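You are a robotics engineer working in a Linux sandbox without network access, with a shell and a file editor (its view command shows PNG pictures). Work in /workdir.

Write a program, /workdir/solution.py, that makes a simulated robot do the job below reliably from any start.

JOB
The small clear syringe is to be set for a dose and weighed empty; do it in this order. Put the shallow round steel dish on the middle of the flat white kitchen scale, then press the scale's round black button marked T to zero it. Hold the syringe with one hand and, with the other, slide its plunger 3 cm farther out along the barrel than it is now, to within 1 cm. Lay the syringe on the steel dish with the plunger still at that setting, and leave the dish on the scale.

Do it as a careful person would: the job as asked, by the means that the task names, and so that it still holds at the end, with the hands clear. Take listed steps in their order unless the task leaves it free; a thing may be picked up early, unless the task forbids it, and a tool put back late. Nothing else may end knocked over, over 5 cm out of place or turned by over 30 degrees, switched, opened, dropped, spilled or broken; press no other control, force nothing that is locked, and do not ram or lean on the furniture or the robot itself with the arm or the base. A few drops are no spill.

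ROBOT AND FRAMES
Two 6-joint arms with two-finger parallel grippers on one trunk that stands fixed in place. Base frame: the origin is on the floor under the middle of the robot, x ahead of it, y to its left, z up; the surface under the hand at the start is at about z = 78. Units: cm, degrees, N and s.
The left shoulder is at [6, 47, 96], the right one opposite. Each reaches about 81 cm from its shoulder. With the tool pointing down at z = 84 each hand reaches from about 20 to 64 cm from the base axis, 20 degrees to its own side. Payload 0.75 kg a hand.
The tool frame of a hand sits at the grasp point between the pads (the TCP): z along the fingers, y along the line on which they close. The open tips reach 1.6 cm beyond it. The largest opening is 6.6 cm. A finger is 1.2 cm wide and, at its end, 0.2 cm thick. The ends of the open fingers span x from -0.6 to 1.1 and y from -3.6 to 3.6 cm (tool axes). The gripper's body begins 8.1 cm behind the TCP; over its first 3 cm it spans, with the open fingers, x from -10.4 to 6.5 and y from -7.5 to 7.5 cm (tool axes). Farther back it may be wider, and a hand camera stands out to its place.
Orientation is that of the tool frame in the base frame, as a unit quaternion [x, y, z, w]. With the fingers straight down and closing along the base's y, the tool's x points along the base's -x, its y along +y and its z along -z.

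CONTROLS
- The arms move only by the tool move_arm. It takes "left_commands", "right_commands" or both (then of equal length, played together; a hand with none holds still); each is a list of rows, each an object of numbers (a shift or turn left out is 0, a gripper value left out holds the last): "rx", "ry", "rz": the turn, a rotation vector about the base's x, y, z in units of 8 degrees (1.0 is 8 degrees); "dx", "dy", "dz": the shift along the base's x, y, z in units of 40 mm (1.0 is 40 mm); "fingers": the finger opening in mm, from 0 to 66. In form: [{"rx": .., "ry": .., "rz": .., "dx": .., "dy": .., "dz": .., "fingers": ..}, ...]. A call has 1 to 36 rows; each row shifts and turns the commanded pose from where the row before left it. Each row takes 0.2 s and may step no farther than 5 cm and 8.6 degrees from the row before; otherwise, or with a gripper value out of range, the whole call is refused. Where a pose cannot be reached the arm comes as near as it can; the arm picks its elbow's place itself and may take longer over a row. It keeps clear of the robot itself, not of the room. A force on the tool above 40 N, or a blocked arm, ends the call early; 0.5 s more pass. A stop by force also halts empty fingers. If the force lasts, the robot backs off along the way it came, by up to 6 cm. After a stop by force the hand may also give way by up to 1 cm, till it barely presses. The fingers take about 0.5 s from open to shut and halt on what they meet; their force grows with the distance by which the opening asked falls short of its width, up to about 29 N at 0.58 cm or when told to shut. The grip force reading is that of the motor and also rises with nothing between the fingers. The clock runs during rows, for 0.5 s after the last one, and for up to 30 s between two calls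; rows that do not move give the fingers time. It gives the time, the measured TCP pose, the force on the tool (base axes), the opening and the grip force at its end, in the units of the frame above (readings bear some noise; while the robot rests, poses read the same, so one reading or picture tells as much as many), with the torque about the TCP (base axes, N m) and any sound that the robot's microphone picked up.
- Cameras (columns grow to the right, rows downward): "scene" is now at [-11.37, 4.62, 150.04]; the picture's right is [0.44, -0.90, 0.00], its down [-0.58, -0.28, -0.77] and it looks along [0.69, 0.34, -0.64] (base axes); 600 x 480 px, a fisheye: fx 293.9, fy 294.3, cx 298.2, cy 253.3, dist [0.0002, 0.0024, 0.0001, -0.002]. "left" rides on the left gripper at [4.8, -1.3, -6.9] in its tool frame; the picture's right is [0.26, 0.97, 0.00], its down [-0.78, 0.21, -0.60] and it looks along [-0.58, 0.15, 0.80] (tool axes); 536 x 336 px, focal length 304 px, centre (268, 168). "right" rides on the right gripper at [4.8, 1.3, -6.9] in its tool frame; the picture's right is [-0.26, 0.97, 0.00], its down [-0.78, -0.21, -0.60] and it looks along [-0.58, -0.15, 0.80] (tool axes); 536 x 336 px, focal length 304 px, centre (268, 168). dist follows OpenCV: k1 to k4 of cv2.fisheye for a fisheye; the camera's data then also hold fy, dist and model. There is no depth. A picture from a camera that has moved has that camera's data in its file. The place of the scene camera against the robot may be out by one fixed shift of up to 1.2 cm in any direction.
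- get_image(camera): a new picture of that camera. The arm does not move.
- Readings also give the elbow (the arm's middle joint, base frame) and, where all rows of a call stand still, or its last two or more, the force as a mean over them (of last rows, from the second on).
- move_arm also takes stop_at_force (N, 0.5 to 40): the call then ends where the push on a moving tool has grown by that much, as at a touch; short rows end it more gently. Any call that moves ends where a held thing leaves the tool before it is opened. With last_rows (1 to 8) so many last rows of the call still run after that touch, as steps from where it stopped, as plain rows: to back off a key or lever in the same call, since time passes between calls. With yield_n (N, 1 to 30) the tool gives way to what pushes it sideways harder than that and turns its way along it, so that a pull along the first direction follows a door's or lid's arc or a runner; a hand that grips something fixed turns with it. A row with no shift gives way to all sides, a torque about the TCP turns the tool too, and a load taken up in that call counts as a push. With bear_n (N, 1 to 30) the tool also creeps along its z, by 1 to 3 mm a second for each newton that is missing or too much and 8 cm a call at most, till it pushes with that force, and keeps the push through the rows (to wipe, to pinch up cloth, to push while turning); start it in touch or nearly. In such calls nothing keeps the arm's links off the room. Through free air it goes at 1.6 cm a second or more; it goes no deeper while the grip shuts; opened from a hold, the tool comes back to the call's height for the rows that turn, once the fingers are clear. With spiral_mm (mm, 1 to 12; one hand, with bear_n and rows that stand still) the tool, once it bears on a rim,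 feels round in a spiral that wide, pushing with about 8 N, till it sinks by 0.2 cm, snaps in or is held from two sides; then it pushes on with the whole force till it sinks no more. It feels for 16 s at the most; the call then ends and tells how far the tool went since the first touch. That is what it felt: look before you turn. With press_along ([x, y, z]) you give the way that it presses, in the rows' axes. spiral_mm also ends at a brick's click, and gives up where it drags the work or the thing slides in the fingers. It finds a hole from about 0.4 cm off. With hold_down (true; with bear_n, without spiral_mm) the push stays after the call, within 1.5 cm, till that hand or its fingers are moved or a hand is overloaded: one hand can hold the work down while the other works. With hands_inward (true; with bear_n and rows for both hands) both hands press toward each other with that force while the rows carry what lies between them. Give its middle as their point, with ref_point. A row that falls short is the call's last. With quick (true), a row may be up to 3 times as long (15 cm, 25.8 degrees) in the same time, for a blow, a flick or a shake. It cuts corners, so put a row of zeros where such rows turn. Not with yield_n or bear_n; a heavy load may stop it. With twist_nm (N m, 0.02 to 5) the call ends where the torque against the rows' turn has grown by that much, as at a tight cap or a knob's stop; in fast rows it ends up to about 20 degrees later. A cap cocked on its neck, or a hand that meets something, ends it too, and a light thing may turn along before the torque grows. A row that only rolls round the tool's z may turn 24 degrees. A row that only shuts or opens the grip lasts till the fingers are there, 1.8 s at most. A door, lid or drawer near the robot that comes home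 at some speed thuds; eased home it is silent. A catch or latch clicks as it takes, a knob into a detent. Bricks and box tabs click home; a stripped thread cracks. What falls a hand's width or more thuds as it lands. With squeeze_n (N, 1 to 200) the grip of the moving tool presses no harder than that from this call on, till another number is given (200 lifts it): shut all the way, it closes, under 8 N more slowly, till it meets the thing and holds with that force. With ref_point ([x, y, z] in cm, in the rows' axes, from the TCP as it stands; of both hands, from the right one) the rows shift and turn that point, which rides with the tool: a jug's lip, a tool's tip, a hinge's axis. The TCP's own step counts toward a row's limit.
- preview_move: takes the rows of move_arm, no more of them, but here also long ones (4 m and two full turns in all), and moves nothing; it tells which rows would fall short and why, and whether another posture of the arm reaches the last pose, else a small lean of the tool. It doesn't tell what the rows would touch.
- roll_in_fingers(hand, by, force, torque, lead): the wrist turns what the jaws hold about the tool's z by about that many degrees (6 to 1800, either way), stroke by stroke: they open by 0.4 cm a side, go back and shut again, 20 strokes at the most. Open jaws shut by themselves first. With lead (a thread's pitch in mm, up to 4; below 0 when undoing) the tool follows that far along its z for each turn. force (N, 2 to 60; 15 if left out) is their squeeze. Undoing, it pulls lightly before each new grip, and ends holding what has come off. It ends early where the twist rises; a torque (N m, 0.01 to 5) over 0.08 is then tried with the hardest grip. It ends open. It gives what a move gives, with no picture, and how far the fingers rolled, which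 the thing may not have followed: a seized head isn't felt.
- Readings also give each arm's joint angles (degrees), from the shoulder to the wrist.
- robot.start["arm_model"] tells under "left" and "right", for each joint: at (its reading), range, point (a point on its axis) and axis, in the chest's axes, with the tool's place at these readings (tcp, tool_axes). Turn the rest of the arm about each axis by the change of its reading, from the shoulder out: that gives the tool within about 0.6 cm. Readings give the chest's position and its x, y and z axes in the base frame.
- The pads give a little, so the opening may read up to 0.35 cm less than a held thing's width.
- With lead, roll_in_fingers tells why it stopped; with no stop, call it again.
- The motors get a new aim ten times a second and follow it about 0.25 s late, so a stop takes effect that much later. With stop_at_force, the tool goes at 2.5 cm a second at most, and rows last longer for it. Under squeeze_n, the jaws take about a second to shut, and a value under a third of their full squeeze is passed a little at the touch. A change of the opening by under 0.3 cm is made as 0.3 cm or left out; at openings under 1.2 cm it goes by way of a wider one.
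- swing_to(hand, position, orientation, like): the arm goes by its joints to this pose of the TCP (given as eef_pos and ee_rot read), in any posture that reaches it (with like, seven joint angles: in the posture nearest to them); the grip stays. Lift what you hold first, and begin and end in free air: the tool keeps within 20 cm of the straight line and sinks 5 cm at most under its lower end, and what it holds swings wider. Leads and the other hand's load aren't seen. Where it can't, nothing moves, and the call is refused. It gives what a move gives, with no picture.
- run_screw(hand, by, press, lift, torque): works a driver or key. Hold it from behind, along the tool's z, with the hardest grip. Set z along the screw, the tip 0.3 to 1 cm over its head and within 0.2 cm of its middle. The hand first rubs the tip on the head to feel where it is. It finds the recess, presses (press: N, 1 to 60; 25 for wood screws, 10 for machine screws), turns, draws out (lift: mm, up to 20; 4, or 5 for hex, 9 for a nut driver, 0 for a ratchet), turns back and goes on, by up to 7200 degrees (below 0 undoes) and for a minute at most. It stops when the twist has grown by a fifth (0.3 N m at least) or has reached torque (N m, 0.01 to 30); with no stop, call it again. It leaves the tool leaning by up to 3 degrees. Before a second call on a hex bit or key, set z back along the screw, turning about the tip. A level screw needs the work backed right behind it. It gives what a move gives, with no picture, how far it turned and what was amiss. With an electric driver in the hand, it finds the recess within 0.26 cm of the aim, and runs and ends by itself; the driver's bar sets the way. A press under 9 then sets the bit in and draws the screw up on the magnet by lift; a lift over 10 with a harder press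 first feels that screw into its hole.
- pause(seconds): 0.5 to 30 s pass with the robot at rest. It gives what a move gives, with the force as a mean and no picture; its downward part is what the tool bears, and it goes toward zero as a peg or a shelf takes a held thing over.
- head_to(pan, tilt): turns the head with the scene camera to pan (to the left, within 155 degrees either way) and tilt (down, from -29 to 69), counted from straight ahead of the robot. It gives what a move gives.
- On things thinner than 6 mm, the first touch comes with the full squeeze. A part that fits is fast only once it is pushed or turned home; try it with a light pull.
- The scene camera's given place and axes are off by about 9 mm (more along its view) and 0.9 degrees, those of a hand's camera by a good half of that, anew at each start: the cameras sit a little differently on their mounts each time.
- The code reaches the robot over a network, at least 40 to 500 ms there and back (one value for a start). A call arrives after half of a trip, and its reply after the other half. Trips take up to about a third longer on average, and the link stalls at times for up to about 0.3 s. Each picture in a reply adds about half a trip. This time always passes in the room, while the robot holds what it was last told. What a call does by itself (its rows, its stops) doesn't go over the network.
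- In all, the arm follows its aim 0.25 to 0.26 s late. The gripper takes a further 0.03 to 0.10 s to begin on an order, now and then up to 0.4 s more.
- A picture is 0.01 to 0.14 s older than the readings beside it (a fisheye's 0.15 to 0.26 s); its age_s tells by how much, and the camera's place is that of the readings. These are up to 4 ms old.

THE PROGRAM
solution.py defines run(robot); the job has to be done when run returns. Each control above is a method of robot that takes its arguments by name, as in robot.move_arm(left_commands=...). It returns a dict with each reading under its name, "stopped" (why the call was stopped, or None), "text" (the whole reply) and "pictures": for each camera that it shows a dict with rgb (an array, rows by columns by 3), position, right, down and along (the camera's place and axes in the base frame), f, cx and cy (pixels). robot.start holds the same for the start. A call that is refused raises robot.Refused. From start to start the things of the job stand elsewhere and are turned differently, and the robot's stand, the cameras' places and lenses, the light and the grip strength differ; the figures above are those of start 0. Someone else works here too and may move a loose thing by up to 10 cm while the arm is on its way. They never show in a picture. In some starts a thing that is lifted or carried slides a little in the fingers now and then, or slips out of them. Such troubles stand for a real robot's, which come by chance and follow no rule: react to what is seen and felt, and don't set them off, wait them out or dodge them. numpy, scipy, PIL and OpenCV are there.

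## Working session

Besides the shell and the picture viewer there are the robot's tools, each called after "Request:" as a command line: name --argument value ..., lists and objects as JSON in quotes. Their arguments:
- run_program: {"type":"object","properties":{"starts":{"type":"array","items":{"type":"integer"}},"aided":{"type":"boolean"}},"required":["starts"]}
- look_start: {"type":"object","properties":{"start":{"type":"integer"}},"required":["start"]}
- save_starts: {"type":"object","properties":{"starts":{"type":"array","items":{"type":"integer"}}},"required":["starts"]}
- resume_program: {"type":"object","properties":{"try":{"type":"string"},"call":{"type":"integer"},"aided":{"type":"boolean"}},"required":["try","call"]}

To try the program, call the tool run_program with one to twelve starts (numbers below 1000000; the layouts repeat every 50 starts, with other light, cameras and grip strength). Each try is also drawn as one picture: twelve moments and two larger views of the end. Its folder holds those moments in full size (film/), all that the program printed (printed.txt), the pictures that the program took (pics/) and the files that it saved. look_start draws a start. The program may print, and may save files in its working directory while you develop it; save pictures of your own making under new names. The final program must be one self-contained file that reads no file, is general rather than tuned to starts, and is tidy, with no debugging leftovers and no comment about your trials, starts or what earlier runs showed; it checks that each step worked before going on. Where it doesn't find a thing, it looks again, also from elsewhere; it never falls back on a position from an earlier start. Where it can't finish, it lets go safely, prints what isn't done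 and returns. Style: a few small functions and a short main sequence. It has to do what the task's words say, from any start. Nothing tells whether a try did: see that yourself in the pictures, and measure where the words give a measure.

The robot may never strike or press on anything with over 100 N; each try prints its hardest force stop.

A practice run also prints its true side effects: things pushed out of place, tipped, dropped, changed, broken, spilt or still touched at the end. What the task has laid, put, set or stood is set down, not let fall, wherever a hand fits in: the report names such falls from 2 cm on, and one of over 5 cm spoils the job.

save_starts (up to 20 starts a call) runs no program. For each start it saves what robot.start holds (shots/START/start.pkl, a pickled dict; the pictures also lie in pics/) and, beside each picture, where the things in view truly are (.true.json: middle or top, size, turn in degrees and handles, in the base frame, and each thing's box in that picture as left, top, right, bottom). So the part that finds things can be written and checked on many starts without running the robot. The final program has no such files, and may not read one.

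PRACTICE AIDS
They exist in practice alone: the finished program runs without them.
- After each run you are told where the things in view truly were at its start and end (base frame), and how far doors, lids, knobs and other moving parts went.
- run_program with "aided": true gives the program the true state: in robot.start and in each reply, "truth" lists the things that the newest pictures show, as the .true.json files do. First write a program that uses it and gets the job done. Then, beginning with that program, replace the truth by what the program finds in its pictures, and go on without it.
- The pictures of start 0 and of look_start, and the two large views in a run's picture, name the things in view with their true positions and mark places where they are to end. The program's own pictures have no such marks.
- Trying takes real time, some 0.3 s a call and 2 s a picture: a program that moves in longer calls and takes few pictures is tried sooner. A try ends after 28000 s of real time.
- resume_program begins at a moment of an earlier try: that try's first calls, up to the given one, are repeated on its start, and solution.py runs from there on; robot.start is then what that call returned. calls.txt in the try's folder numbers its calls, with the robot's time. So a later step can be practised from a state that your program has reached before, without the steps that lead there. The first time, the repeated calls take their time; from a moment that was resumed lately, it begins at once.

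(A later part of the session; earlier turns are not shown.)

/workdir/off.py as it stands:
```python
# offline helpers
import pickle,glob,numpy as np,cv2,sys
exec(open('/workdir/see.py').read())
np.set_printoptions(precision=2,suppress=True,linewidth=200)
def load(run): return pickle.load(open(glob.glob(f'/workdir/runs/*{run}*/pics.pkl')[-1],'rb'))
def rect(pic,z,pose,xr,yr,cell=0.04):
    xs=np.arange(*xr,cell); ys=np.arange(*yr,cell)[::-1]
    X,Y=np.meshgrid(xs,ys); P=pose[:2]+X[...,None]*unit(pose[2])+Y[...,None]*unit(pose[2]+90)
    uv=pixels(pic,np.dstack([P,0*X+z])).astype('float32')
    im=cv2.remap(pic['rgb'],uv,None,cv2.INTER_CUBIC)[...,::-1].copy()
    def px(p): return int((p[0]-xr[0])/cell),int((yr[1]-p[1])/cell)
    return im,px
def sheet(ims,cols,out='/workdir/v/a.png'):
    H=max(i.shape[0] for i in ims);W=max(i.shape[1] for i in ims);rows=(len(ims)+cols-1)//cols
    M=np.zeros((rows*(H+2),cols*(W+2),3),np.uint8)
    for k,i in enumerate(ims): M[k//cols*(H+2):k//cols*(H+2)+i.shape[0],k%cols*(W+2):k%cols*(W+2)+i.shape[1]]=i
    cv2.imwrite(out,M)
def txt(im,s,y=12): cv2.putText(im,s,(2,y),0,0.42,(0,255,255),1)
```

```bash
cd /workdir; cat act.py
```

```text
# ---------------------------------------------------------------- hands

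class Setback(Exception):
    """A step didn't work out and has to be tried again."""


def attitude(yaw, lean):
    """Fingers down, the camera facing along yaw, then the fingers swung towards the level vector lean."""
    return (Rot.from_rotvec([lean[1], -lean[0], 0], degrees=True) * Rot.from_euler("z", yaw, degrees=True)
            * Rot.from_quat([0, 1, 0, 0]))


def with_axes(picture):
    return dict(picture, position=np.array(picture["position"]), hidden=np.zeros(picture["rgb"].shape[:2], bool),
                axes=np.array([picture["right"], picture["down"], picture["along"]]).T)


class Hand:
    """One arm. Its aim is the commanded fingertips' place, yaw and lean: (x, y, z, yaw, lean x, lean y)."""

    def __init__(self, robot, side):
        self.robot, self.side = robot, side
        self.sign = 1 if side == "left" else -1
        self.shoulder, self.rest = np.array([6.0, 47 * self.sign, 96]), np.array([29.0, 35 * self.sign, 99])
        self.skew, self.shift, self.rise = Rot.identity(), np.zeros(3), 0.0
        self.drag, self.load, self.taken_from = 0.0, None, None
        self.note(robot.start)
        self.sent = tcp, rot = self.read
        self.aim = np.r_[self.tip, bearing(rot.apply([-1, 0, 0])), 0, 0]
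        picture = with_axes(robot.start["pictures"][side])
        self.camera = dict(picture, position=rot.inv().apply(picture["position"] - tcp),
                           axes=rot.inv().as_matrix() @ picture["axes"])

    @property
    def tip(self):
        return self.read[0] + (self.skew * self.read[1]).apply(TIP) + [0, 0, self.rise]

    def note(self, reply):
        self.reply, self.opening = reply, reply[self.side + "_grip_width"]
        self.borne = reply[self.side + "_contact_force"][2]
        self.read = np.array(reply[self.side + "_eef_pos"]), Rot.from_quat(reply[self.side + "_ee_rot"])

    def play(self, rows, **options):
        for first in range(0, len(rows), 36):
            try:
                self.note(self.robot.move_arm(**{self.side + "_commands": rows[first:first + 36]}, **options))
                trouble = "out of reach" if "out of reach" in self.reply["text"] else self.reply["stopped"]
            except self.robot.Refused as refusal:
                trouble = refusal
            if trouble:
                self.sent, self.aim[:3] = self.read, self.tip
                raise Setback(f"the {self.side} hand was stopped: {trouble}")

    def send(self, aim, pace=3.0):
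        """Command a straight move, at up to pace cm a row, as far as the arm reaches."""
        while self.stretch(aim[:3], aim[4:]) > FULL_REACH:
            aim[:2] -= 0.1 * unit(self.radial(aim))
        way = aim - self.aim
        count = int(np.ceil(max(np.linalg.norm(way[:3]) / pace, np.abs(way[3:]).sum() / 7, 1)))
        rows = []
        for stop in np.linspace(self.aim, aim, count + 1)[1:]:
            rot = attitude(stop[3], stop[4:])
            tcp, rot = stop[:3] - rot.apply(TIP) - [0, 0, self.rise], self.skew.inv() * rot
            step = np.r_[(tcp - self.sent[0]) / 4, (rot * self.sent[1].inv()).as_rotvec(degrees=True) / 8]
            parts = int(max(np.linalg.norm(step[:3]), np.linalg.norm(step[3:]))) + 1
            rows += [dict(zip(("dx", "dy", "dz", "rx", "ry", "rz"), map(float, step / parts)))] * parts
            self.sent = tcp, rot
        self.aim = np.array(aim, float)
        self.play(rows)

    def nudge(self, way, pace=1.0):
        self.send(self.aim + [*way, 0, 0, 0], pace)

    def fingers(self, opening, squeeze=200):
        self.play([{"fingers": 10.0 * opening}] * 3, squeeze_n=squeeze)

    def travel(self, tip, yaw, lean=(0, 0)):
        """Take the empty hand to a pose by way of a safe level."""
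        if self.tip[2] < SAFE_LEVEL - 1.5:
            self.nudge([0, 0, SAFE_LEVEL + 1 - self.aim[2]], 3)
        self.send(np.r_[tip[:2], max(tip[2], SAFE_LEVEL), yaw, lean])
        if tip[2] < SAFE_LEVEL:
            self.nudge([0, 0, tip[2] - SAFE_LEVEL], 3)
            self.drag = self.borne

    def carry(self, place, yaw, lean, level):
        """Take a held thing to a place, no higher than it has to be."""
        for _ in range(4):
            if self.tip[2] < level - 0.3:
                self.nudge([0, 0, level - self.tip[2]])
        self.send(np.r_[place[:2], self.aim[2], yaw, lean], 1.5)

    def park(self):
        if np.abs(self.aim[:2] - self.rest[:2]).max() > 1:
            self.travel(self.rest, 0)

    def creep(self, target):
        """Come down on a place in short steps, steering by the readings, since the joints stick."""
        for _ in range(8):
            error = target - self.tip
            if np.linalg.norm(error[:2]) < 0.2 and error[2] > -0.2 or self.borne > self.drag + 10:
                break
            self.nudge([*error[:2], np.clip(error[2], -1.2, 0)])
        if np.linalg.norm((target - self.tip)[:2]) > 0.6:
            raise Setback(f"the {self.side} hand didn't get to its place")

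    def touch(self, target, push=3.0):
        """Come down till something near the target's height bears a push beyond the joints' drag, then ease off."""
        self.creep(target + [0, 0, 1.3])
        while self.tip[2] > target[2] - 2.5:
            height = self.tip[2]
            self.nudge([*0.4 * (target - self.tip)[:2] * (self.borne < self.drag + 1), -0.25], 0.15)
            if self.borne > self.drag + push and height - self.tip[2] < 0.12:
                break
        height = self.tip[2]
        self.nudge([0, 0, height - 0.1 - self.aim[2]], 0.4)
        if not -2.5 < height - target[2] < 1.6:
            raise Setback(f"the {self.side} hand met nothing at the height it expected")
        return height

    def grip(self, thing, place, z, widths):
        """Feel for the level z, or the bench below it, and close on a thing; gives the fingertips' height there."""
        lowest = np.abs((self.skew * self.read[1]).as_matrix()[2, :2]) @ [0.6, self.opening / 2 + 0.1]
        felt = self.touch(np.r_[place, z + lowest]) - lowest
        self.fingers(0, SQUEEZE)
        if not widths[0] <= self.opening <= widths[1]:
            raise Setback(f"the {self.side} hand didn't close on the thing")
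        z = z if felt > (z + BENCH) / 2 else BENCH
        self.rise += z - felt
        self.aim[2] += z - felt
        self.load, self.taken_from = thing, np.r_[self.tip, self.aim[3:]]
        return self.tip[2] - z

    def let_go(self):
        """Open and lift the hand. The pose of what it held is brought up to date by the way the hand has come."""
        if self.load is not None:
            turn = self.aim[3] - self.taken_from[3]
            self.load[:] = *on(np.r_[self.tip[:2], turn], self.load[:2] - self.taken_from[:2]), self.load[2] + turn
            self.load = None
        if self.opening < 3:
            self.fingers(self.opening + 2.2)
        self.nudge([0, 0, 8], 1.5)
        self.fingers(OPEN)

    def radial(self, place):
        return bearing(place[:2] - self.shoulder[:2])

    def stretch(self, tip, lean=(0, 0)):
        """Distance from the shoulder to the wrist."""
        return np.linalg.norm(tip - attitude(0, lean).apply([0, 0, WRIST]) - self.shoulder)

    def lean_for(self, tip):
        """The least outward lean that brings a place within easy reach, as far as the hand's body allows."""
        leans = np.arange(0, 31, 3)[:, None] * unit(self.radial(tip))
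        return next((lean for lean in leans if self.stretch(tip, lean) < EASY_REACH), leans[-1])

    def look(self):
        """A picture from the hand's camera, with the camera's pose corrected."""
        picture = with_axes(self.robot.get_image(camera=self.side)["pictures"][self.side])
        rot = Rot.from_matrix(picture["axes"] @ self.camera["axes"].T)
        tcp = picture["position"] - rot.apply(self.camera["position"]) + [0, 0, self.rise]
        place = self.camera["position"] + self.shift
        return dict(picture, tcp=tcp, position=tcp + (self.skew * rot).apply(place),
                    axes=self.skew.as_matrix() @ picture["axes"],
                    hidden=finger_mask(dict(self.camera, position=place), self.opening))

    def view(self, point, yaw=None, lean=None, gap=12.0):
        """Stand back from a point so that it shows between the open fingertips, and take a picture."""
        yaw = self.radial(point) if yaw is None else yaw
        lean = self.lean_for(point + gap * np.r_[-0.45 * unit(yaw), 0.9]) if lean is None else lean
        ray = attitude(yaw, lean).apply(TIP - self.camera["position"])
        self.travel(point - gap * ray / np.linalg.norm(ray), yaw, lean)
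        return self.look()

    def calibrate(self, place):
        """Learn the camera's seat from the fingers and the hand's true attitude from the bench's grain."""
        pictures = []
        for offset in ((0, 0, 14), (-6, 5, 16), (1, 8, 19), (4, -2, 17), (-4, -4, 14)):
            tip = np.r_[place, BENCH] + offset * np.array([1, self.sign, 1])
            self.travel(tip, self.radial(place), self.lean_for(tip))
            pictures.append(self.look())
            if len(pictures) >= 3:
                shift, outline = camera_shift(self.camera, pictures, self.opening)
                seated = [dict(picture, position=picture["position"] + picture["axes"] @ self.camera["axes"].T @ shift)
                          for picture in pictures]
                skew, spots = hand_skew(seated)
                if outline > 0.4 and spots > 60:
                    break
        self.shift, self.skew = shift, skew


# ---------------------------------------------------------------- finding things

class Rig:
    """The robot's two hands and what it knows of the job."""

    def __init__(self, robot):
        self.robot = robot
        self.left, self.right = Hand(robot, "left"), Hand(robot, "right")
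        self.scale = self.dish = self.syringe = None
        self.drawn, self.wanted = 0.0, None    # how far the plunger is out, and how far it has to be

    def take(self, hand):
        """Make room for one hand."""
        (self.right if hand is self.left else self.left).park()
        return hand

    def scene(self, pan=0, tilt=50):
        self.left.park()
        self.right.park()
        self.robot.head_to(pan=pan, tilt=tilt)
        self.robot.pause(seconds=0.5)
        return with_axes(self.robot.get_image(camera="scene")["pictures"]["scene"])


def guesses(rig, known, kind, z):
    """Places worth a close look: where the thing was last, where the scene camera sees its like, then everywhere."""
    if known is not None:
        yield known[:2]
    for pan, tilt in ((0, 50), (-15, 56)):
        found = matches(rig.scene(pan, tilt), kind, z, np.r_[WORK_MIDDLE, 0], 28, kind.turn)
        places = []
        for pose, fit, _ in sorted(found, key=lambda match: -match[1] * match[2]):
            if fit > 0.25 and pose[0] < 66 and all(np.linalg.norm(pose[:2] - place) > 6 for place in places):
                places.append(pose[:2])
        yield from places[:4]
    yield from grid([28, 40, 52], [-30, -18, -6, 6, 18])


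def inspect(hand, place, kind, z, gap=12):
    """The thing's pose from a centred close look near a place; None if it isn't there."""
    for leniency in (0.15, 0.1, 0):
        picture = hand.view(np.r_[place, z], gap=gap)
        pose = locate(picture, kind, z, np.r_[place, 0], 8, kind.turn, leniency)
        if pose is None:
            return None
        if np.linalg.norm(on(pose, kind.middle) - place) < 2.5:
            return locate(picture, kind, z, pose, 1, min(kind.turn, 6))
        place = on(pose, kind.middle)
    return None


def confirm(hand, pose, kind, z):
    """The thing's pose as seen from where the hand is now; a setback if it is no longer there."""
    seen = locate(hand.look(), kind, z, pose, 2, min(kind.turn, 12))
    if seen is None or np.linalg.norm((seen - pose)[:2]) > 2.7:
        raise Setback("a thing is no longer where it was seen")
    return seen


def scale_gap(rig, places):
    """How far the nearest of these places lies outside the scale's outline; below 0 on the scale."""
    offsets = (np.atleast_2d(places)[:, :2] - rig.scale[:2]) @ unit(rig.scale[2] + np.array([0, 90]))
    return (np.abs(offsets) - SCALE_HALF).max(1).min()


def ground(rig, places):
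    """Height of what a thing at these places lies on: the scale or the bench."""
    return SCALE_TOP if scale_gap(rig, places) < 0 else BENCH


def syringe_height(rig, middle):
    """Height of the axis of a syringe whose plunger has its middle here."""
    on_rim = np.linalg.norm(middle - rig.dish[:2]) < DISH_RADIUS + 0.3
    return (RIM if on_rim else ground(rig, middle)) + BARREL_RADIUS


def syringe_line(rig, pose, end=HEAD):
    """Places along a syringe in this pose, from its nozzle to its head."""
    return pose[:2] + np.linspace(-NOZZLE - rig.drawn, end, 9)[:, None] * unit(pose[2])


def find_scale(rig):
    for place in guesses(rig, rig.scale, SCALE, SCALE_TOP):
        pose = inspect(rig.take(rig.left), place, SCALE, SCALE_TOP, gap=24)
        if pose is not None:
            rig.scale = pose
            return
    raise Setback("the scale wasn't found")


def find_dish(rig):
    """Sets the dish's pose, and gives the hand that saw it and can reach it."""
    for place in guesses(rig, rig.dish, DISH, BENCH + DISH_HEIGHT):
        hand = rig.take(rig.left if dish_stretch(rig.left, place) < FULL_REACH else rig.right)
        pose = inspect(hand, place, DISH, ground(rig, place) + DISH_HEIGHT)
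        if pose is not None:
            rig.dish = pose
            return hand
    raise Setback("the dish wasn't found")


def find_syringe(rig):
    """Sets the syringe's pose, and gives the hand that saw it."""
    known = None if rig.syringe is None else on(rig.syringe, MIDDLE)
    for place in guesses(rig, known, BAR, BENCH + BARREL_RADIUS):
        hand = rig.take(rig.right if place[1] < 0 else rig.left)
        pose = inspect(hand, place, SYRINGE, syringe_height(rig, place))
        if pose is not None:
            rig.syringe = np.r_[pose[:2], (pose[2] - STAGE_YAW + 180) % 360 - 180 + STAGE_YAW]
            return hand
    raise Setback("the syringe wasn't found")


def bare_spot(rig, outline, cost, thing):
    """The place with most bare bench round an outline, less a cost. The points of thing don't count as taken."""
    picture = rig.scene()
    view = TopView(picture, BENCH, WORK_MIDDLE, 36)
    light = np.nan_to_num(view.image[..., 0], nan=-9)
    taken = ((light < -1.5) | (cv2.morphologyEx(light, cv2.MORPH_BLACKHAT, np.ones((15, 15))) > 0.3)).astype(np.uint8)
    scale = locate(picture, SCALE, SCALE_TOP, rig.scale, 5, 6)
    corner = view.corner if scale is None else view.corner + (rig.scale - scale)[:2]
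    for point in thing:
        cv2.circle(taken, np.int32((point - corner) / view.cell), int(3.5 / view.cell), 0, -1)
    corners = [on(rig.scale, point) for point in np.array([[1, 1], [1, -1], [-1, -1], [-1, 1]]) * SCALE_HALF]
    cv2.fillPoly(taken, [np.int32((corners - corner) / view.cell)], 1)
    room = cv2.distanceTransform(1 - taken, cv2.DIST_L2, 5) * view.cell
    places = grid(np.arange(25, 52.0), np.arange(-25, 16.0))
    clearance = np.nan_to_num(lookup(room, (places[:, None] + outline - corner) / view.cell)).min(1)
    merit = np.minimum(clearance, 6) + 2 * np.minimum(clearance, 3)
    return places[np.argmax(merit - [cost(np.r_[place, BENCH]) for place in places])]


# ---------------------------------------------------------------- the job

def prepare(rig):
    for hand in (rig.right, rig.left):
        hand.fingers(OPEN)
        rig.take(hand).calibrate(np.array([32, 12 * hand.sign - 4]))


def dish_grip(hand, place):
    """Fingertips' place, yaw and lean that pinch the dish's wall on the side nearest the shoulder."""
    outward = hand.radial(place)
    return place[:2] - PINCH_RADIUS * unit(outward), outward + 90 * hand.sign, DISH_SLOPE * unit(outward)


def dish_stretch(hand, place):
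    spot, _, lean = dish_grip(hand, place)
    return hand.stretch(np.r_[spot, BENCH + 3], lean)


def move_dish(rig, hand, goal):
    """Carry the dish by its wall to a place and set it down there."""
    z = ground(rig, rig.dish[:2] + ring(4, 12))    # it may lean on the scale's edge
    spot, yaw, lean = dish_grip(hand, rig.dish)
    hand.travel(np.r_[spot, z + 5.5], yaw, lean)
    hand.fingers(3.2)
    rig.dish = confirm(hand, rig.dish, DISH, ground(rig, rig.dish) + DISH_HEIGHT)
    held = hand.grip(rig.dish, dish_grip(hand, rig.dish)[0], z, (0.12, 0.8))
    spot, yaw, lean = dish_grip(hand, goal)
    hand.carry(spot, yaw, lean, SCALE_TOP + held + 1.5)
    hand.touch(np.r_[spot, ground(rig, goal) + held])
    hand.let_go()


def place_dish(rig, within):
    """See to it that the dish stands on the middle of the scale; tells whether it had to be moved."""
    allowance = np.zeros(2)
    for moves in range(4):
        find_scale(rig)
        hand, goal = find_dish(rig), on(rig.scale, PAN)
        miss = rig.dish[:2] - goal
        if np.linalg.norm(miss) < within:
            return moves > 0
        if np.linalg.norm(miss) < 2.5 and moves > 0:
            allowance -= 0.6 * miss
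        if dish_stretch(hand, goal) > FULL_REACH:
            goal = bare_spot(rig, ring(3, 8), lambda place: max(dish_stretch(rig.left, place), dish_stretch(hand, place), 54),
                             rig.dish[:2] + ring(3, 8))
        move_dish(rig, hand, goal + allowance)
    raise Setback("the dish isn't on the middle of the scale")


def shows_zero(rig):
    """Read the display from several sides, since lamps glare on it, till two readings agree."""
    hand, display, readings = rig.take(rig.left), np.r_[on(rig.scale, DISPLAY), SCALE_TOP], []
    for turn in (60, 30, 0, -30):
        zero = reads_zero(hand.view(display, hand.radial(display) + turn, gap=10), rig.scale)
        if zero is not None and zero in readings:
            return zero
        readings.append(zero)
    raise Setback("the display can't be read")


def tare(rig):
    place_dish(rig, 1.3)
    z = SCALE_TOP + BUTTON_HEIGHT
    for push in (6, 10, 16):
        hand, tip = rig.take(rig.left), np.r_[on(rig.scale, BUTTON), z]
        hand.travel(tip + [0, 0, 3.5], hand.radial(tip), hand.lean_for(tip))
        hand.fingers(0, SQUEEZE)
        tip[:2] = confirm(hand, np.r_[tip[:2], 0], KEY, z)[:2]
        hand.touch(tip, push)
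        hand.nudge([0, 0, 6])
        hand.fingers(OPEN)
        if not place_dish(rig, 2.2) and shows_zero(rig):
            return
    raise Setback("the scale doesn't show zero")


def grip_syringe(rig, hand, point, yaw, lean):
    """Close a hand on the lying syringe at one of its points; gives the fingertips' height over the ground."""
    z = ground(rig, syringe_line(rig, rig.syringe))
    axis = max(z + BARREL_RADIUS, syringe_height(rig, on(rig.syringe, MIDDLE)))
    hand.travel(np.r_[on(rig.syringe, point), axis + 3.65], yaw, lean)
    hand.fingers(3.8)
    rig.syringe = confirm(hand, rig.syringe, SYRINGE, axis)
    return hand.grip(rig.syringe, on(rig.syringe, point) + 0.55 * np.tan(np.radians(lean)), z, (0.35, 2.1))


def finger_room(rig, place):
    """How far a place lies from the scale's edge and the dish's wall, up to the room that the fingers need."""
    wall = abs(np.linalg.norm(place - rig.dish[:2]) - (DISH_RADIUS - 0.5)) - 0.5
    return min(abs(scale_gap(rig, place)), wall, FINGER_ROOM)


def overreach(rig, spot):
    """By how much a syringe staged with its stopper here lies too far for a hand, or too near the trunk."""
    return max(rig.left.stretch(spot, HOLD_TILT * unit(STAGE_YAW)) - 51, 28 - spot[0],
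               rig.right.stretch(spot + [*HEAD * unit(STAGE_YAW), 0], -PULL_TILT * unit(STAGE_YAW)) - 50, 0)


def move_syringe(rig, hand):
    """Take the syringe where the fingers have room, and lay it down on bare bench where it is easier to reach."""
    pose, line = rig.syringe, syringe_line(rig, rig.syringe)
    point = max(CARRY_GRIPS, key=lambda point: finger_room(rig, on(pose, point)))
    start = np.r_[on(pose, point), ground(rig, line)]
    lean = hand.lean_for(start)
    heading = pose[2] if lean.any() else STAGE_YAW    # a leaning hand only fetches it nearer
    along = np.r_[point[0] * unit(heading), 0]

    def cost(spot):
        reach = max(hand.stretch(spot + along) - 53, 0) + (0 if lean.any() else overreach(rig, spot))
        return reach + 0.05 * np.linalg.norm(spot + along - start)

    end = bare_spot(rig, syringe_line(rig, np.r_[0, 0, heading], HEAD + DOSE), cost, line) + along[:2]
    ways = [(pose[2] + 180 * half, heading - pose[2] + 360 * extra) for half in range(-3, 4) for extra in (-1, 0, 1)]
    yaw, turn = min(ways, key=lambda way: max(abs(way[0] - hand.radial(start)), abs(sum(way) - hand.radial(end))))
    held = grip_syringe(rig, hand, point, yaw, lean)
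    hand.carry(end, yaw + turn, lean, (SCALE_TOP if start[2] == BENCH else RIM) + held + 1.5)
    hand.touch(np.r_[end, BENCH + held])
    hand.let_go()


def stage_syringe(rig):
    """Bring the syringe to where both hands can work on it, with its plunger towards the right hand."""
    for _ in range(4):
        hand = find_syringe(rig)
        if (abs(rig.syringe[2] - STAGE_YAW) < 10 and overreach(rig, np.r_[rig.syringe[:2], BENCH]) < 2.5
                and scale_gap(rig, syringe_line(rig, rig.syringe)) > FINGER_ROOM):
            return
        move_syringe(rig, hand)
    raise Setback("the syringe doesn't lie where both hands reach it")


def measure(rig, hand, z):
    """Look at the syringe from its side till two readings agree: sets its pose and how far its plunger is out."""
    radial, readings = hand.radial(rig.syringe), []
    across, middle = radial + (rig.syringe[2] - radial) % 180 - 90, on(rig.syringe, (-rig.drawn / 2, 0))
    for turn, gap in SIDE_VIEWS:
        picture = hand.view(np.r_[middle + 3 * unit(across + turn), z], across + turn, gap=gap)
        pose = locate(picture, SYRINGE, z, rig.syringe, 4, 36, leniency=0.11)
        if pose is not None:
            reading = plunger_setting(picture, pose, z)
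            alike = [earlier for earlier in readings if abs(earlier - reading) < 0.35]
            if alike:
                rig.syringe, rig.drawn = pose, (alike[0] + reading) / 2
                rig.wanted = rig.wanted or rig.drawn + DOSE
                return
            readings.append(reading)
    raise Setback("the plunger's setting can't be seen")


def slide_plunger(rig, by):
    """The left hand holds the barrel while the right one slides the plunger along it."""
    left, right, yaw = rig.left, rig.right, rig.syringe[2]
    right.travel(np.r_[on(rig.syringe, (HEAD + 6, 0)), SAFE_LEVEL + 2], yaw, -PULL_TILT * unit(yaw))
    grip_syringe(rig, left, BARREL_GRIP, yaw + 180, HOLD_TILT * unit(yaw))
    grip_syringe(rig, right, HEAD_GRIP, yaw, -PULL_TILT * unit(yaw))
    left.note(right.reply)
    way = np.r_[unit(rig.syringe[2]), 0]
    goal = right.tip - left.tip + by * way
    right.nudge([0, 0, 1.0])
    for _ in range(10):
        error = left.tip + goal - right.tip
        if abs(error @ way) < 0.12:
            break
        right.nudge(np.clip(error, -0.8, 0.8), 0.3)
        left.note(right.reply)
    right.let_go()
    right.nudge(8 * way, 3)
    left.let_go()


def set_dose(rig):
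    if rig.wanted is None:
        with suppress(Setback):    # read the plunger before anything can have moved it
            measure(rig, find_syringe(rig), BENCH + BARREL_RADIUS)
    stage_syringe(rig)
    for _ in range(5):
        measure(rig, rig.take(rig.right), BENCH + BARREL_RADIUS)
        if abs(rig.wanted - rig.drawn) < 0.4:
            return
        slide_plunger(rig, rig.wanted - rig.drawn)
    raise Setback("the plunger isn't at its setting")


def lay_syringe(rig):
    """Lay the syringe across the dish's rim."""
    place_dish(rig, 2.2)
    hand, yaw = rig.take(rig.left), rig.syringe[2]
    lean = HOLD_TILT * unit(yaw)
    held = grip_syringe(rig, hand, BARREL_GRIP, yaw + 180, lean)
    hand.carry(rig.dish, yaw + 180, lean, RIM + held + 1.8)
    rig.dish = confirm(hand, rig.dish, DISH, RIM)
    hand.touch(np.r_[rig.dish[:2] - 0.35 * unit(yaw), RIM + held])
    hand.let_go()


def lies_on_dish(rig):
    """Whether the scale shows a weight, and the syringe lies well balanced on the dish with its plunger still set."""
    find_scale(rig)
    if shows_zero(rig):
        return False
    hand = find_dish(rig)
    if max(np.linalg.norm(rig.dish[:2] - place) for place in (on(rig.scale, PAN), rig.syringe[:2])) > 3.5:
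        return False
    with suppress(Setback):
        measure(rig, hand, RIM + BARREL_RADIUS)
        balance = np.linalg.norm(on(rig.syringe, BALANCE) - rig.dish[:2])
        return balance < DISH_RADIUS - 0.5 and abs(rig.wanted - rig.drawn) < 0.65
    return False


def weigh_syringe(rig):
    if rig.wanted is not None and lies_on_dish(rig):
        return
    set_dose(rig)
    lay_syringe(rig)
    if not lies_on_dish(rig):
        raise Setback("the syringe isn't on the dish at its setting")


def recover(rig):
    """Put back whatever is still held, and draw the hands clear."""
    for hand in (rig.right, rig.left):
        with suppress(Setback):
            origin = hand.taken_from
            if hand.load is not None and hand.opening > 0.05 and np.linalg.norm(hand.tip - origin[:3]) > 4:
                hand.carry(origin, origin[3], origin[4:], max(hand.tip[2] + 1.5, origin[2] + 3.5))
                hand.touch(origin[:3])
        with suppress(Setback):
            if hand.opening < OPEN - 0.5:
                hand.let_go()


def attempt(rig, step, tries=8):
    for _ in range(tries):
        try:
            step(rig)
            return True
        except Setback as setback:
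            print("Setback:", setback)
            recover(rig)
    return False


def run(robot):
    rig = Rig(robot)
    steps = [(prepare, "getting the hands ready"), (tare, "dish on the scale and zeroed"),
             (weigh_syringe, "plunger set and syringe on the dish")]
    while steps and attempt(rig, steps[0][0]):
        steps.pop(0)
    with suppress(Setback):
        rig.right.park()
        rig.left.park()
    print("Not done: " + "; ".join(name for _, name in steps) if steps else "Done.")
```

```bash
cd /workdir; cat dev.py sdrop.py lg.py; ls runs | tail -20
```

```text
# ======================= development hooks (not part of the final program)
import pickle, time, traceback, sys
np.set_printoptions(precision=2, suppress=True, linewidth=200)
_LOG = open("log.txt", "w")
_ST = dict(calls=0, pics=0, t=0.0, depth=0, truth={}, PICS=[])
def _p(*a):
    print(f"[{_ST['calls']:3d} {_ST['t']:6.1f}]" + "  " * _ST['depth'], *a, file=_LOG, flush=True)
class _Proxy:
    def __init__(s, r): s._r = r; s.start = r.start; s.Refused = r.Refused
    def __getattr__(s, n):
        f = getattr(s._r, n)
        def g(**k):
            o = f(**k); _ST['calls'] += 1
            _ST['t'] = o.get('time_s', _ST['t'])
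            if n == 'get_image':
                _ST['pics'] += 1
                for t in o.get('truth') or []: _ST['truth'][t['name']] = t
            txt = o.get('text', '')
            extra = [l for l in txt.split('\n') if not l.startswith(('left_', 'right_', 'time_s', 'chest', 'head pan'))]
            if n == 'move_arm' and (o.get('stopped') or any(w in txt for w in ('sound', 'short', 'reach'))): _p('   TEXT', extra)
            return o
        return g
def _fmt(x):
    if isinstance(x, Hand): return x.side
    if isinstance(x, Kind): return x.signs.__name__
    if isinstance(x, (Rig, dict)) or callable(x): return getattr(x, '__name__', '.')
    if isinstance(x, np.ndarray) and x.ndim > 1: return "."
    if isinstance(x, float): return f"{x:.2f}"
    if isinstance(x, (list, tuple)): return '(' + ', '.join(map(_fmt, x)) + ')'
    return str(x)
def _trace(f, after=None):
    def g(*a, **k):
        _p(f.__name__, *map(_fmt, a), *[f'{n}={_fmt(v)}' for n, v in k.items()]); _ST['depth'] += 1
        try:
            r = f(*a, **k)
            if r is not None: _p('->', _fmt(r))
            if after: after(*a)
            return r
        except Setback as e:
            _p('SETBACK', e); raise
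        finally: _ST['depth'] -= 1
    g.__name__ = f.__name__
    return g
def _tr(*names):
    def after(*a):
        for n in names:
            t = _ST['truth'].get(n)
            if t: _p('   truth', n, t.get('centre'), t.get('yaw'))
    return after
_play = Hand.play
def _play2(s, rows, **k):
    try: _play(s, rows, **k)
    finally:
        err = (s.read[1] * s.sent[1].inv()).as_rotvec(degrees=True)
        _p(f". {s.side[0]} n={len(rows)} aim", s.aim, 'tip', s.tip, 'd', s.tip - s.aim[:3], 'rot', err.round(1), 'F', s.reply[s.side + '_contact_force'], 'w', s.opening, s.reply[s.side + '_grasp_force'])
Hand.play = _play2
_matches = matches
_FOUND = []
def matches(picture, kind, z, *a, **k):
    t = time.time(); r = _matches(picture, kind, z, *a, **k)
    _FOUND.extend((p, f, s, z) for p, f, s in r)
    if a[1] == 28:
        _p('matches', kind.signs.__name__, f'z={z:.2f}', [(p.round(2).tolist(), round(float(f), 2), round(float(s), 2)) for p, f, s in r[:4]], f'{time.time() - t:.1f}s')
        _ST['PICS'].append(dict(call=_ST['calls'], pic=picture, signs=kind.signs.__name__, z=z, args=a, found=sorted(r, key=lambda m: -m[1] * m[2]), truth=dict(_ST['truth'])))
    return r
_locate = locate
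def locate(picture, kind, z, *a, **k):
    _FOUND.clear(); t = time.time(); r = _locate(picture, kind, z, *a, **k)
    F = sorted(_FOUND, key=lambda m: -m[1] * np.sqrt(m[2])); F = F[:1] + [m for m in F[1:] if np.hypot(*(m[0] - F[0][0])[:2]) > 2][:1]
    _p('locate', kind.signs.__name__, f'z={z:.2f} r={a[1]}', 'NONE' if r is None else '', [(p.round(2).tolist(), round(float(f), 2), round(float(s), 2), round(zz - z, 1)) for p, f, s, zz in F], f'{time.time() - t:.1f}s')
    _ST['PICS'].append(dict(call=_ST['calls'], pic=picture, signs=kind.signs.__name__, z=z, args=a, found=[m[:3] for m in F], result=r, truth=dict(_ST['truth'])))
    return r
_rz = reads_zero
def reads_zero(picture, scale):
    r = _rz(picture, scale); _ST['PICS'].append(dict(call=_ST['calls'], pic=picture, signs='zero', scale=scale, found=r)); return r
for _n in 'grip touch let_go carry view'.split(): setattr(Hand, _n, _trace(getattr(Hand, _n)))
Hand.calibrate = _trace(Hand.calibrate, lambda s, *a: _p('shift', s.shift, 'skew', s.skew.as_rotvec(degrees=True)))
_A = dict(find_scale=_tr('kitchen scale'), find_dish=_tr('screw dish'), find_syringe=_tr('syringe', 'syringe plunger'), measure=_tr('syringe', 'syringe plunger'),
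          confirm=_tr('screw dish', 'syringe', 'syringe plunger', 'kitchen scale tare button'))
for _n in ('find_scale find_dish find_syringe confirm bare_spot prepare move_dish place_dish shows_zero tare grip_syringe move_syringe stage_syringe measure '
           'slide_plunger set_dose lay_syringe lies_on_dish recover camera_shift plunger_setting').split():
    if _n in globals(): globals()[_n] = _trace(globals()[_n], _A.get(_n))
_hs = hand_skew
def hand_skew(p):
    r = _hs(p); _p('hand_skew', r[0].as_rotvec(degrees=True), r[1]); _ST['PICS'].append(dict(call=_ST['calls'], signs='skew', pics=p, found=r)); return r
_run = run
def run(robot):
    try: _run(_Proxy(robot))
    except Exception: traceback.print_exc(file=sys.stdout)
    print('calls', _ST['calls'], 'pics', _ST['pics'], 'time', _ST['t'])
    pickle.dump(_ST['PICS'], open('pics.pkl', 'wb'))

# ---- development only: drop the syringe on its way to the dish again and again
_carry = Hand.carry
_F = [None]
def _carry2(s, place, yaw, lean, level):
    if sys._getframe(1).f_code.co_name != 'lay_syringe' or _F[0] is None: return _carry(s, place, yaw, lean, level)
    f, _F[0] = _F[0], None
    mid = s.aim + f * (np.r_[place[:2], 0, yaw, lean] - s.aim)
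    _carry(s, mid[:2], mid[3], mid[4:], level)
    s.fingers(s.opening + 1.2); s.fingers(0, SQUEEZE)
    raise Setback('test drop')
Hand.carry = _carry2
_weigh = weigh_syringe
def weigh_syringe(rig):
    rng = np.random.default_rng(int(abs(rig.robot.start['left_eef_pos'][0]) * 100))
    for k in range(4):
        f = _F[0] = rng.uniform(*FR)
        for _ in range(5):
            try: set_dose(rig); lay_syringe(rig)
            except Setback as e:
                recover(rig)
                if 'test' in str(e): break
                print('prep', e)
        rig.take(rig.left).view(np.r_[rig.syringe[:2], BENCH + 2], gap=20); T = _ST['truth']; c0 = _ST['calls']
        a = f"drop {k} call {c0} f {f:.2f} syr {T['syringe']['centre']} {T['syringe']['yaw']} pl {T['syringe plunger']['centre']} dish {T['screw dish']['centre']}"
        ok = attempt(rig, _weigh)
        print(a, 'ok', ok, 'calls', _ST['calls'] - c0, 'now', T['syringe']['centre'], round(np.linalg.norm(np.subtract(T['syringe']['centre'], T['syringe plunger']['centre'])) - 2.4, 2))
        if not ok: break
import sys,re
f=sys.argv[1]; a=int(sys.argv[2]) if len(sys.argv)>2 else 0; b=int(sys.argv[3]) if len(sys.argv)>3 else 9999
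brief=len(sys.argv)>4
import glob
f=glob.glob(f'/workdir/runs/*{f}*/log.txt')[-1] if not f.endswith('.txt') else f
for l in open(f):
    if not re.match(r"\[\s*\d+\s+[\d.]+\] ",l) or l.startswith(" "): continue
    n=int(l[1:4]) if l[0]=='[' and l[1:4].strip().isdigit() else int(re.match(r'\[\s*(\d+)',l).group(1))
    if not a<=n<=b: continue
    body=re.sub(r'\s+',' ',l[l.index(']')+1:]).strip().replace('[ ','[').replace(' ]',']')
    if body=='-> .': continue
    if body.startswith('. '):
        if brief: continue
        m=re.match(r'\. (\w) n=(\d+) aim \[(.*?)\] tip (\[.*?\]) d (\[.*?\]) rot (\[.*?\]) F (\[.*?\]) w (.*)',body)
        aim=m.group(3).split()
        body=f"{m.group(1)}{m.group(2)} y{float(aim[3]):.0f} tip{m.group(4)} d{m.group(5)} F{m.group(7).replace(',','')} w {m.group(8)}"
    if brief and (body.startswith(('touch','let_go','carry','view'))): continue
    print(n,body[:190])
017_start39
017_start71
018_start71
018_start77
018_start84
019_start53
019_start58
019_start60
019_start77
020_start103
020_start110
020_start127
021_start110
021_start139
022_start105
022_start116
022_start133
023_start105
023_start116
023_start133
```

```bash
cd /workdir; python3 lg.py 023_start133 752 913 | grep -B28 -A4 -m1 SETBACK | cut -c1-230
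```

```text
786 move_syringe . left
786 bare_spot . . cost .
787 l8 y0 tip[29.24 34.81 99.81] d[0.24 -0.19 0.81] F[11.6 -6.7 2.9] w 6.57 0.0
790 locate scale_signs z=79.80 r=5 [([45.33, 19.29, 90.13], 0.86, 1.0, 0.0), ([49.56, 19.21, 88.27], 0.5, 1.0, 0.0)] 0.1s
790 -> [31. 14.]
790 grip_syringe . left (1.50, -1.10) -88.99 [0. -0.]
791 l13 y-89 tip[34.25 13.17 89.12] d[-0.26 0.7 1.12] F[-10.5 13.1 -1.3] w 6.57 0.1
792 l2 y-89 tip[34.49 12.66 83.86] d[-0.02 0.19 1.36] F[2.1 -2.0 4.4] w 6.57 0.2
793 l3 y-89 tip[34.42 12.67 83.72] d[-0.08 0.2 1.22] F[1.1 -1.4 5.2] w 3.77 0.1
793 confirm left [35.58 13.99 -88.99] syringe_signs 78.85
794 locate syringe_signs z=78.85 r=2 [([35.49, 13.87, -90.16], 0.69, 1.0, 0.0)] 0.1s
794 -> [35.49 13.87 -90.16]
794 truth screw dish [44.1, 15.4, 81.0] -72.0
794 truth syringe [35.2, 15.3, 79.2] -90.0
794 truth syringe plunger [35.1, 9.0, 79.8] None
794 truth kitchen scale tare button [39.5, 25.6, 79.9] None
794 grip left [35.49 13.87 -90.16] [34.38 12.38] 78.00 (0.35, 2.10)
794 touch left [34.38 12.38 78.04]
795 l2 y-89 tip[34.48 12.42 82.68] d[0.01 0.24 1.38] F[2.9 -1.6 5.9] w 3.77 0.1
796 l2 y-89 tip[34.31 12.32 81.53] d[-0.07 0.19 1.43] F[2.8 -2.3 5.2] w 3.77 0.1
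797 l2 y-89 tip[34.28 12.38 80.26] d[-0.17 0.19 1.36] F[2.7 -2.7 6.4] w 3.77 0.0
798 l1 y-89 tip[34.28 12.38 79.42] d[-0.28 0.19 1.44] F[1.8 -3.4 4.2] w 3.77 0.0
799 l2 y-89 tip[34.27 12.41 79.2] d[-0.32 0.23 1.47] F[-0.2 -1.6 4.7] w 3.77 0.1
800 l2 y-89 tip[34.27 12.4 79.13] d[-0.37 0.23 1.65] F[-2.3 2.0 9.6] w 3.72 0.0
801 l4 y-89 tip[33.88 12.92 79.17] d[-0.76 0.75 0.14] F[-3.7 3.5 -6.1] w 3.77 0.0
801 -> 79.13
802 TEXT ["left joints allow a turn about the tool's z of: [130.0, -210.0]", 'stops so far: 1, the hardest at 40 N', 'stopped in row 1 (left hand): the force on the tool passed its limit at 40 N
802 l3 y-89 tip[34.21 12.83 79.71] d[0. 0. 0.] F[0.2 0.4 2.3] w 0.01 0.9
802 SETBACK the left hand was stopped: stopped in row 1 (left hand): the force on the tool passed its limit at 40 N (the readings are from after the stop); the commanded pose is now the measured
802 SETBACK the left hand was stopped: stopped in row 1 (left hand): the force on the tool passed its limit at 40 N (the readings are from after the stop); the commanded pose is now the measured
802 SETBACK the left hand was stopped: stopped in row 1 (left hand): the force on the tool passed its limit at 40 N (the readings are from after the stop); the commanded pose is now the measured
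802 SETBACK the left hand was stopped: stopped in row 1 (left hand): the force on the tool passed its limit at 40 N (the readings are from after the stop); the commanded pose is now the measured
802 SETBACK the left hand was stopped: stopped in row 1 (left hand): the force on the tool passed its limit at 40 N (the readings are from after the stop); the commanded pose is now the measuredTraceback (most recent call last):
  File "/workdir/lg.py", line 18, in <module>
    print(n,body[:190])
    ~~~~~^^^^^^^^^^^^^^
BrokenPipeError: [Errno 32] Broken pipe
```

```bash
cd /workdir; cat pv.py t37.py t39.py t20.py; python3 lg.py 023_start105 627 2000 b | grep -E "locate syringe|truth syringe|SETBACK" | head -70
```

```text
# pv.py run:call ...  raw pictures with the best match marked
from off import *
ims=[]
for a in sys.argv[1:]:
  run,c=a.split(':')
  for e in load(run):
    if e['call']==int(c) and 'pic' in e and e['signs']!='zero':
        im=e['pic']['rgb'][...,::-1].copy(); best=e
  for e in [best]:
        if e['found']:
            p=e['found'][0][0]
            P={'dish_signs':ring(DISH_RADIUS,16),'syringe_signs':[(0,0),(HEAD,0)],'bar_signs':[(-4.5,0),(4.5,0)]}.get(e['signs'],[(0,0)])
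            for x in P:
                u=pixels(e['pic'],np.r_[on(p,x),e['z']]); cv2.circle(im,np.int32(u),2,(0,0,255),-1)
        txt(im,f"{run} {e['call']} {e['found'][0][1] if e['found'] else 0:.2f}"); ims.append(im)
sheet(ims,2)
from off import *
D=pickle.load(open('syr.pkl','rb')); ims=[]
want=[a.split(':') for a in sys.argv[1:]]
for e in D:
    if not any(r in e['run'] and int(c)==e['call'] for r,c in want): continue
    im,px=rect(e['pic'],e['z'],e['pose'],(-8,12),(-3,3),0.04)
    v=TopView(e['pic'],e['z'],e['pose'],15); s=[np.nanmean(x) for w,x in syringe_signs(v,e['pose'])]
    txt(im,f"{e['run']}:{e['call']} fit={e['fit']:.2f} "+' '.join('%.2f'%x for x in s),12); ims+=[im]
sheet(ims,2)
from off import *
A=pickle.load(open('syr.pkl','rb'))
for e in A:
    if e['args'][1]==8 and not e['good'] and e['fit']>0.63:
        p,fit,s=max(matches(e['pic'],SYRINGE,e['z'],*e['args'][:3]),key=lambda m:m[1]*np.sqrt(m[2]))
        print(e['run'],e['call'],'old',e['pose'],round(e['fit'],2),'new',p,round(fit,2),round(s,2),'true',e['mid'],round(e['yaw']),'z',e['z'])
# collect syringe pictures with truth
from off import *
import re
out=[]
for d in sorted(glob.glob('runs/0*')):
    if not re.search(sys.argv[1],d) or not glob.glob(d+'/pics.pkl'): continue
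    seen=set()
    for e in pickle.load(open(d+'/pics.pkl','rb'))[::-1]:
        if e['signs']!='syringe_signs' or e['call'] in seen or not e['found'] or 'syringe' not in e['truth'] or 'syringe plunger' not in e['truth']: continue
        seen.add(e['call'])
        t=e['truth']; a,b=np.array(t['syringe']['centre']),np.array(t['syringe plunger']['centre'])
        s=np.linalg.norm(a-b)-2.4; yaw=bearing(b-a); p=e['found'][0][0]
        good=np.linalg.norm(on(p,MIDDLE)-b[:2])<3 and abs((p[2]-yaw+180)%360-180)<15
        out.append(dict(run=d[5:],call=e['call'],pic=e['pic'],z=e['z'],args=e['args'],pose=p,fit=e['found'][0][1],sight=e['found'][0][2],s=s,good=good,truez=a[2],yaw=yaw,mid=b))
pickle.dump(out,open('syr.pkl','wb')); print(len(out),sum(o['good'] for o in out))
637 locate syringe_signs z=80.65 r=8 [([43.06, 7.19, 160.83], 0.55, 1.0, 0.0), ([34.49, 10.01, -12.46], 0.5, 1.0, 0.0)] 0.5s
637 locate syringe_signs z=80.65 r=1 NONE [([43.08, 7.19, 160.87], 0.55, 1.0, 0.0)] 0.0s
643 locate syringe_signs z=78.85 r=8 NONE [([24.47, 21.79, 2.52], 0.41, 1.0, 0.0), ([26.48, 18.43, 30.49], 0.35, 1.0, 0.0)] 0.4s
645 locate syringe_signs z=78.85 r=8 NONE [([39.65, 6.6, -34.29], 0.5, 1.0, 0.0), ([37.06, 7.02, -7.11], 0.46, 1.0, 0.0)] 0.4s
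651 locate syringe_signs z=78.85 r=8 [([34.91, -31.4, 178.86], 0.58, 1.0, 0.0), ([23.91, -30.82, -5.69], 0.55, 1.0, 0.0)] 0.5s
653 locate syringe_signs z=78.85 r=8 NONE [([29.25, -31.74, 5.92], 0.57, 1.0, 0.0), ([35.83, -31.81, -186.57], 0.55, 1.0, 0.0)] 0.4s
655 locate syringe_signs z=78.85 r=8 NONE [([26.46, -22.78, 18.3], 0.38, 0.96, 0.0), ([26.07, -25.34, -47.11], 0.36, 1.0, 0.0)] 0.4s
657 locate syringe_signs z=78.85 r=8 NONE [([25.0, -0.4, -130.4], 0.47, 0.81, 0.0), ([23.57, -13.5, 119.81], 0.45, 0.6, 0.0)] 0.5s
660 locate syringe_signs z=78.85 r=8 NONE [([34.46, 7.72, -57.04], 0.36, 0.9, 0.0), ([26.67, 9.24, -15.84], 0.33, 0.96, 0.0)] 0.5s
662 locate syringe_signs z=78.85 r=8 NONE [([26.57, 16.13, -0.72], 0.38, 1.0, 0.0), ([26.58, 14.01, 13.89], 0.36, 1.0, 0.0)] 0.5s
665 locate syringe_signs z=78.85 r=8 [([42.26, -31.62, 5.43], 0.59, 1.0, 0.0), ([34.92, -31.1, 3.66], 0.58, 1.0, 0.0)] 0.6s
667 locate syringe_signs z=78.85 r=8 [([42.46, -30.9, 0.49], 0.7, 1.0, 0.0), ([47.3, -31.52, -186.63], 0.58, 1.0, 0.0)] 0.5s
667 locate syringe_signs z=78.85 r=1 [([42.46, -30.9, 0.53], 0.7, 1.0, 0.0)] 0.1s
667 truth syringe [32.8, 11.1, 79.7] -31.0
667 truth syringe plunger [38.3, 7.9, 81.1] None
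675 locate syringe_signs z=78.85 r=2 [([42.66, -30.53, -3.0], 0.8, 1.0, 0.0)] 0.1s
675 truth syringe [32.8, 11.1, 79.7] -31.0
675 truth syringe plunger [38.3, 7.9, 81.1] None
688 SETBACK the right hand didn't close on the thing
688 SETBACK the right hand didn't close on the thing
688 SETBACK the right hand didn't close on the thing
688 SETBACK the right hand didn't close on the thing
688 SETBACK the right hand didn't close on the thing
704 locate syringe_signs z=78.85 r=8 [([42.45, -30.89, -0.44], 0.72, 1.0, 0.0), ([48.0, -30.67, -179.03], 0.52, 1.0, 0.0)] 0.4s
704 locate syringe_signs z=78.85 r=1 [([42.44, -30.89, -0.44], 0.72, 1.0, 0.0)] 0.0s
704 truth syringe [32.8, 11.1, 79.7] -31.0
704 truth syringe plunger [38.3, 7.9, 81.1] None
712 locate syringe_signs z=78.85 r=2 [([42.62, -30.65, -1.92], 0.79, 1.0, 0.0)] 0.1s
712 truth syringe [32.8, 11.1, 79.7] -31.0
712 truth syringe plunger [38.3, 7.9, 81.1] None
724 SETBACK the right hand didn't close on the thing
724 SETBACK the right hand didn't close on the thing
724 SETBACK the right hand didn't close on the thing
724 SETBACK the right hand didn't close on the thing
724 SETBACK the right hand didn't close on the thing
740 locate syringe_signs z=78.85 r=8 [([42.55, -30.87, 0.63], 0.71, 1.0, 0.0), ([48.02, -30.93, -182.27], 0.54, 1.0, 0.0)] 0.5s
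740 locate syringe_signs z=78.85 r=1 [([42.55, -30.88, 0.66], 0.71, 1.0, 0.0)] 0.0s
740 truth syringe [32.8, 11.1, 79.7] -31.0
740 truth syringe plunger [38.3, 7.9, 81.1] None
748 locate syringe_signs z=78.85 r=2 [([42.75, -30.53, -2.63], 0.79, 1.0, 0.0)] 0.0s
748 truth syringe [32.8, 11.1, 79.7] -31.0
748 truth syringe plunger [38.3, 7.9, 81.1] None
760 SETBACK the right hand didn't close on the thing
760 SETBACK the right hand didn't close on the thing
760 SETBACK the right hand didn't close on the thing
760 SETBACK the right hand didn't close on the thing
760 SETBACK the right hand didn't close on the thing
776 locate syringe_signs z=78.85 r=8 [([42.53, -30.61, -2.8], 0.72, 1.0, 0.0), ([48.09, -31.5, 172.85], 0.56, 1.0, 0.0)] 0.6s
776 locate syringe_signs z=78.85 r=1 [([42.54, -30.61, -2.82], 0.72, 1.0, 0.0)] 0.0s
776 truth syringe [32.8, 11.1, 79.7] -31.0
776 truth syringe plunger [38.3, 7.9, 81.1] None
784 locate syringe_signs z=78.85 r=2 [([42.76, -30.44, -3.64], 0.75, 1.0, 0.0)] 0.1s
784 truth syringe [32.8, 11.1, 79.7] -31.0
784 truth syringe plunger [38.3, 7.9, 81.1] None
798 SETBACK the right hand didn't close on the thing
798 SETBACK the right hand didn't close on the thing
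798 SETBACK the right hand didn't close on the thing
798 SETBACK the right hand didn't close on the thing
798 SETBACK the right hand didn't close on the thing
814 locate syringe_signs z=78.85 r=8 [([42.55, -30.9, 0.94], 0.71, 1.0, 0.0), ([39.55, -30.96, 2.29], 0.55, 1.0, 0.0)] 0.5s
814 locate syringe_signs z=78.85 r=1 [([42.55, -30.9, 0.93], 0.71, 1.0, 0.0)] 0.0s
814 truth syringe [32.8, 11.1, 79.7] -31.0
814 truth syringe plunger [38.3, 7.9, 81.1] None
822 locate syringe_signs z=78.85 r=2 [([42.81, -30.49, -3.24], 0.78, 1.0, 0.0)] 0.1s
822 truth syringe [32.8, 11.1, 79.7] -31.0
822 truth syringe plunger [38.3, 7.9, 81.1] None
835 SETBACK the right hand didn't close on the thing
835 SETBACK the right hand didn't close on the thing
835 SETBACK the right hand didn't close on the thing
835 SETBACK the right hand didn't close on the thing
```

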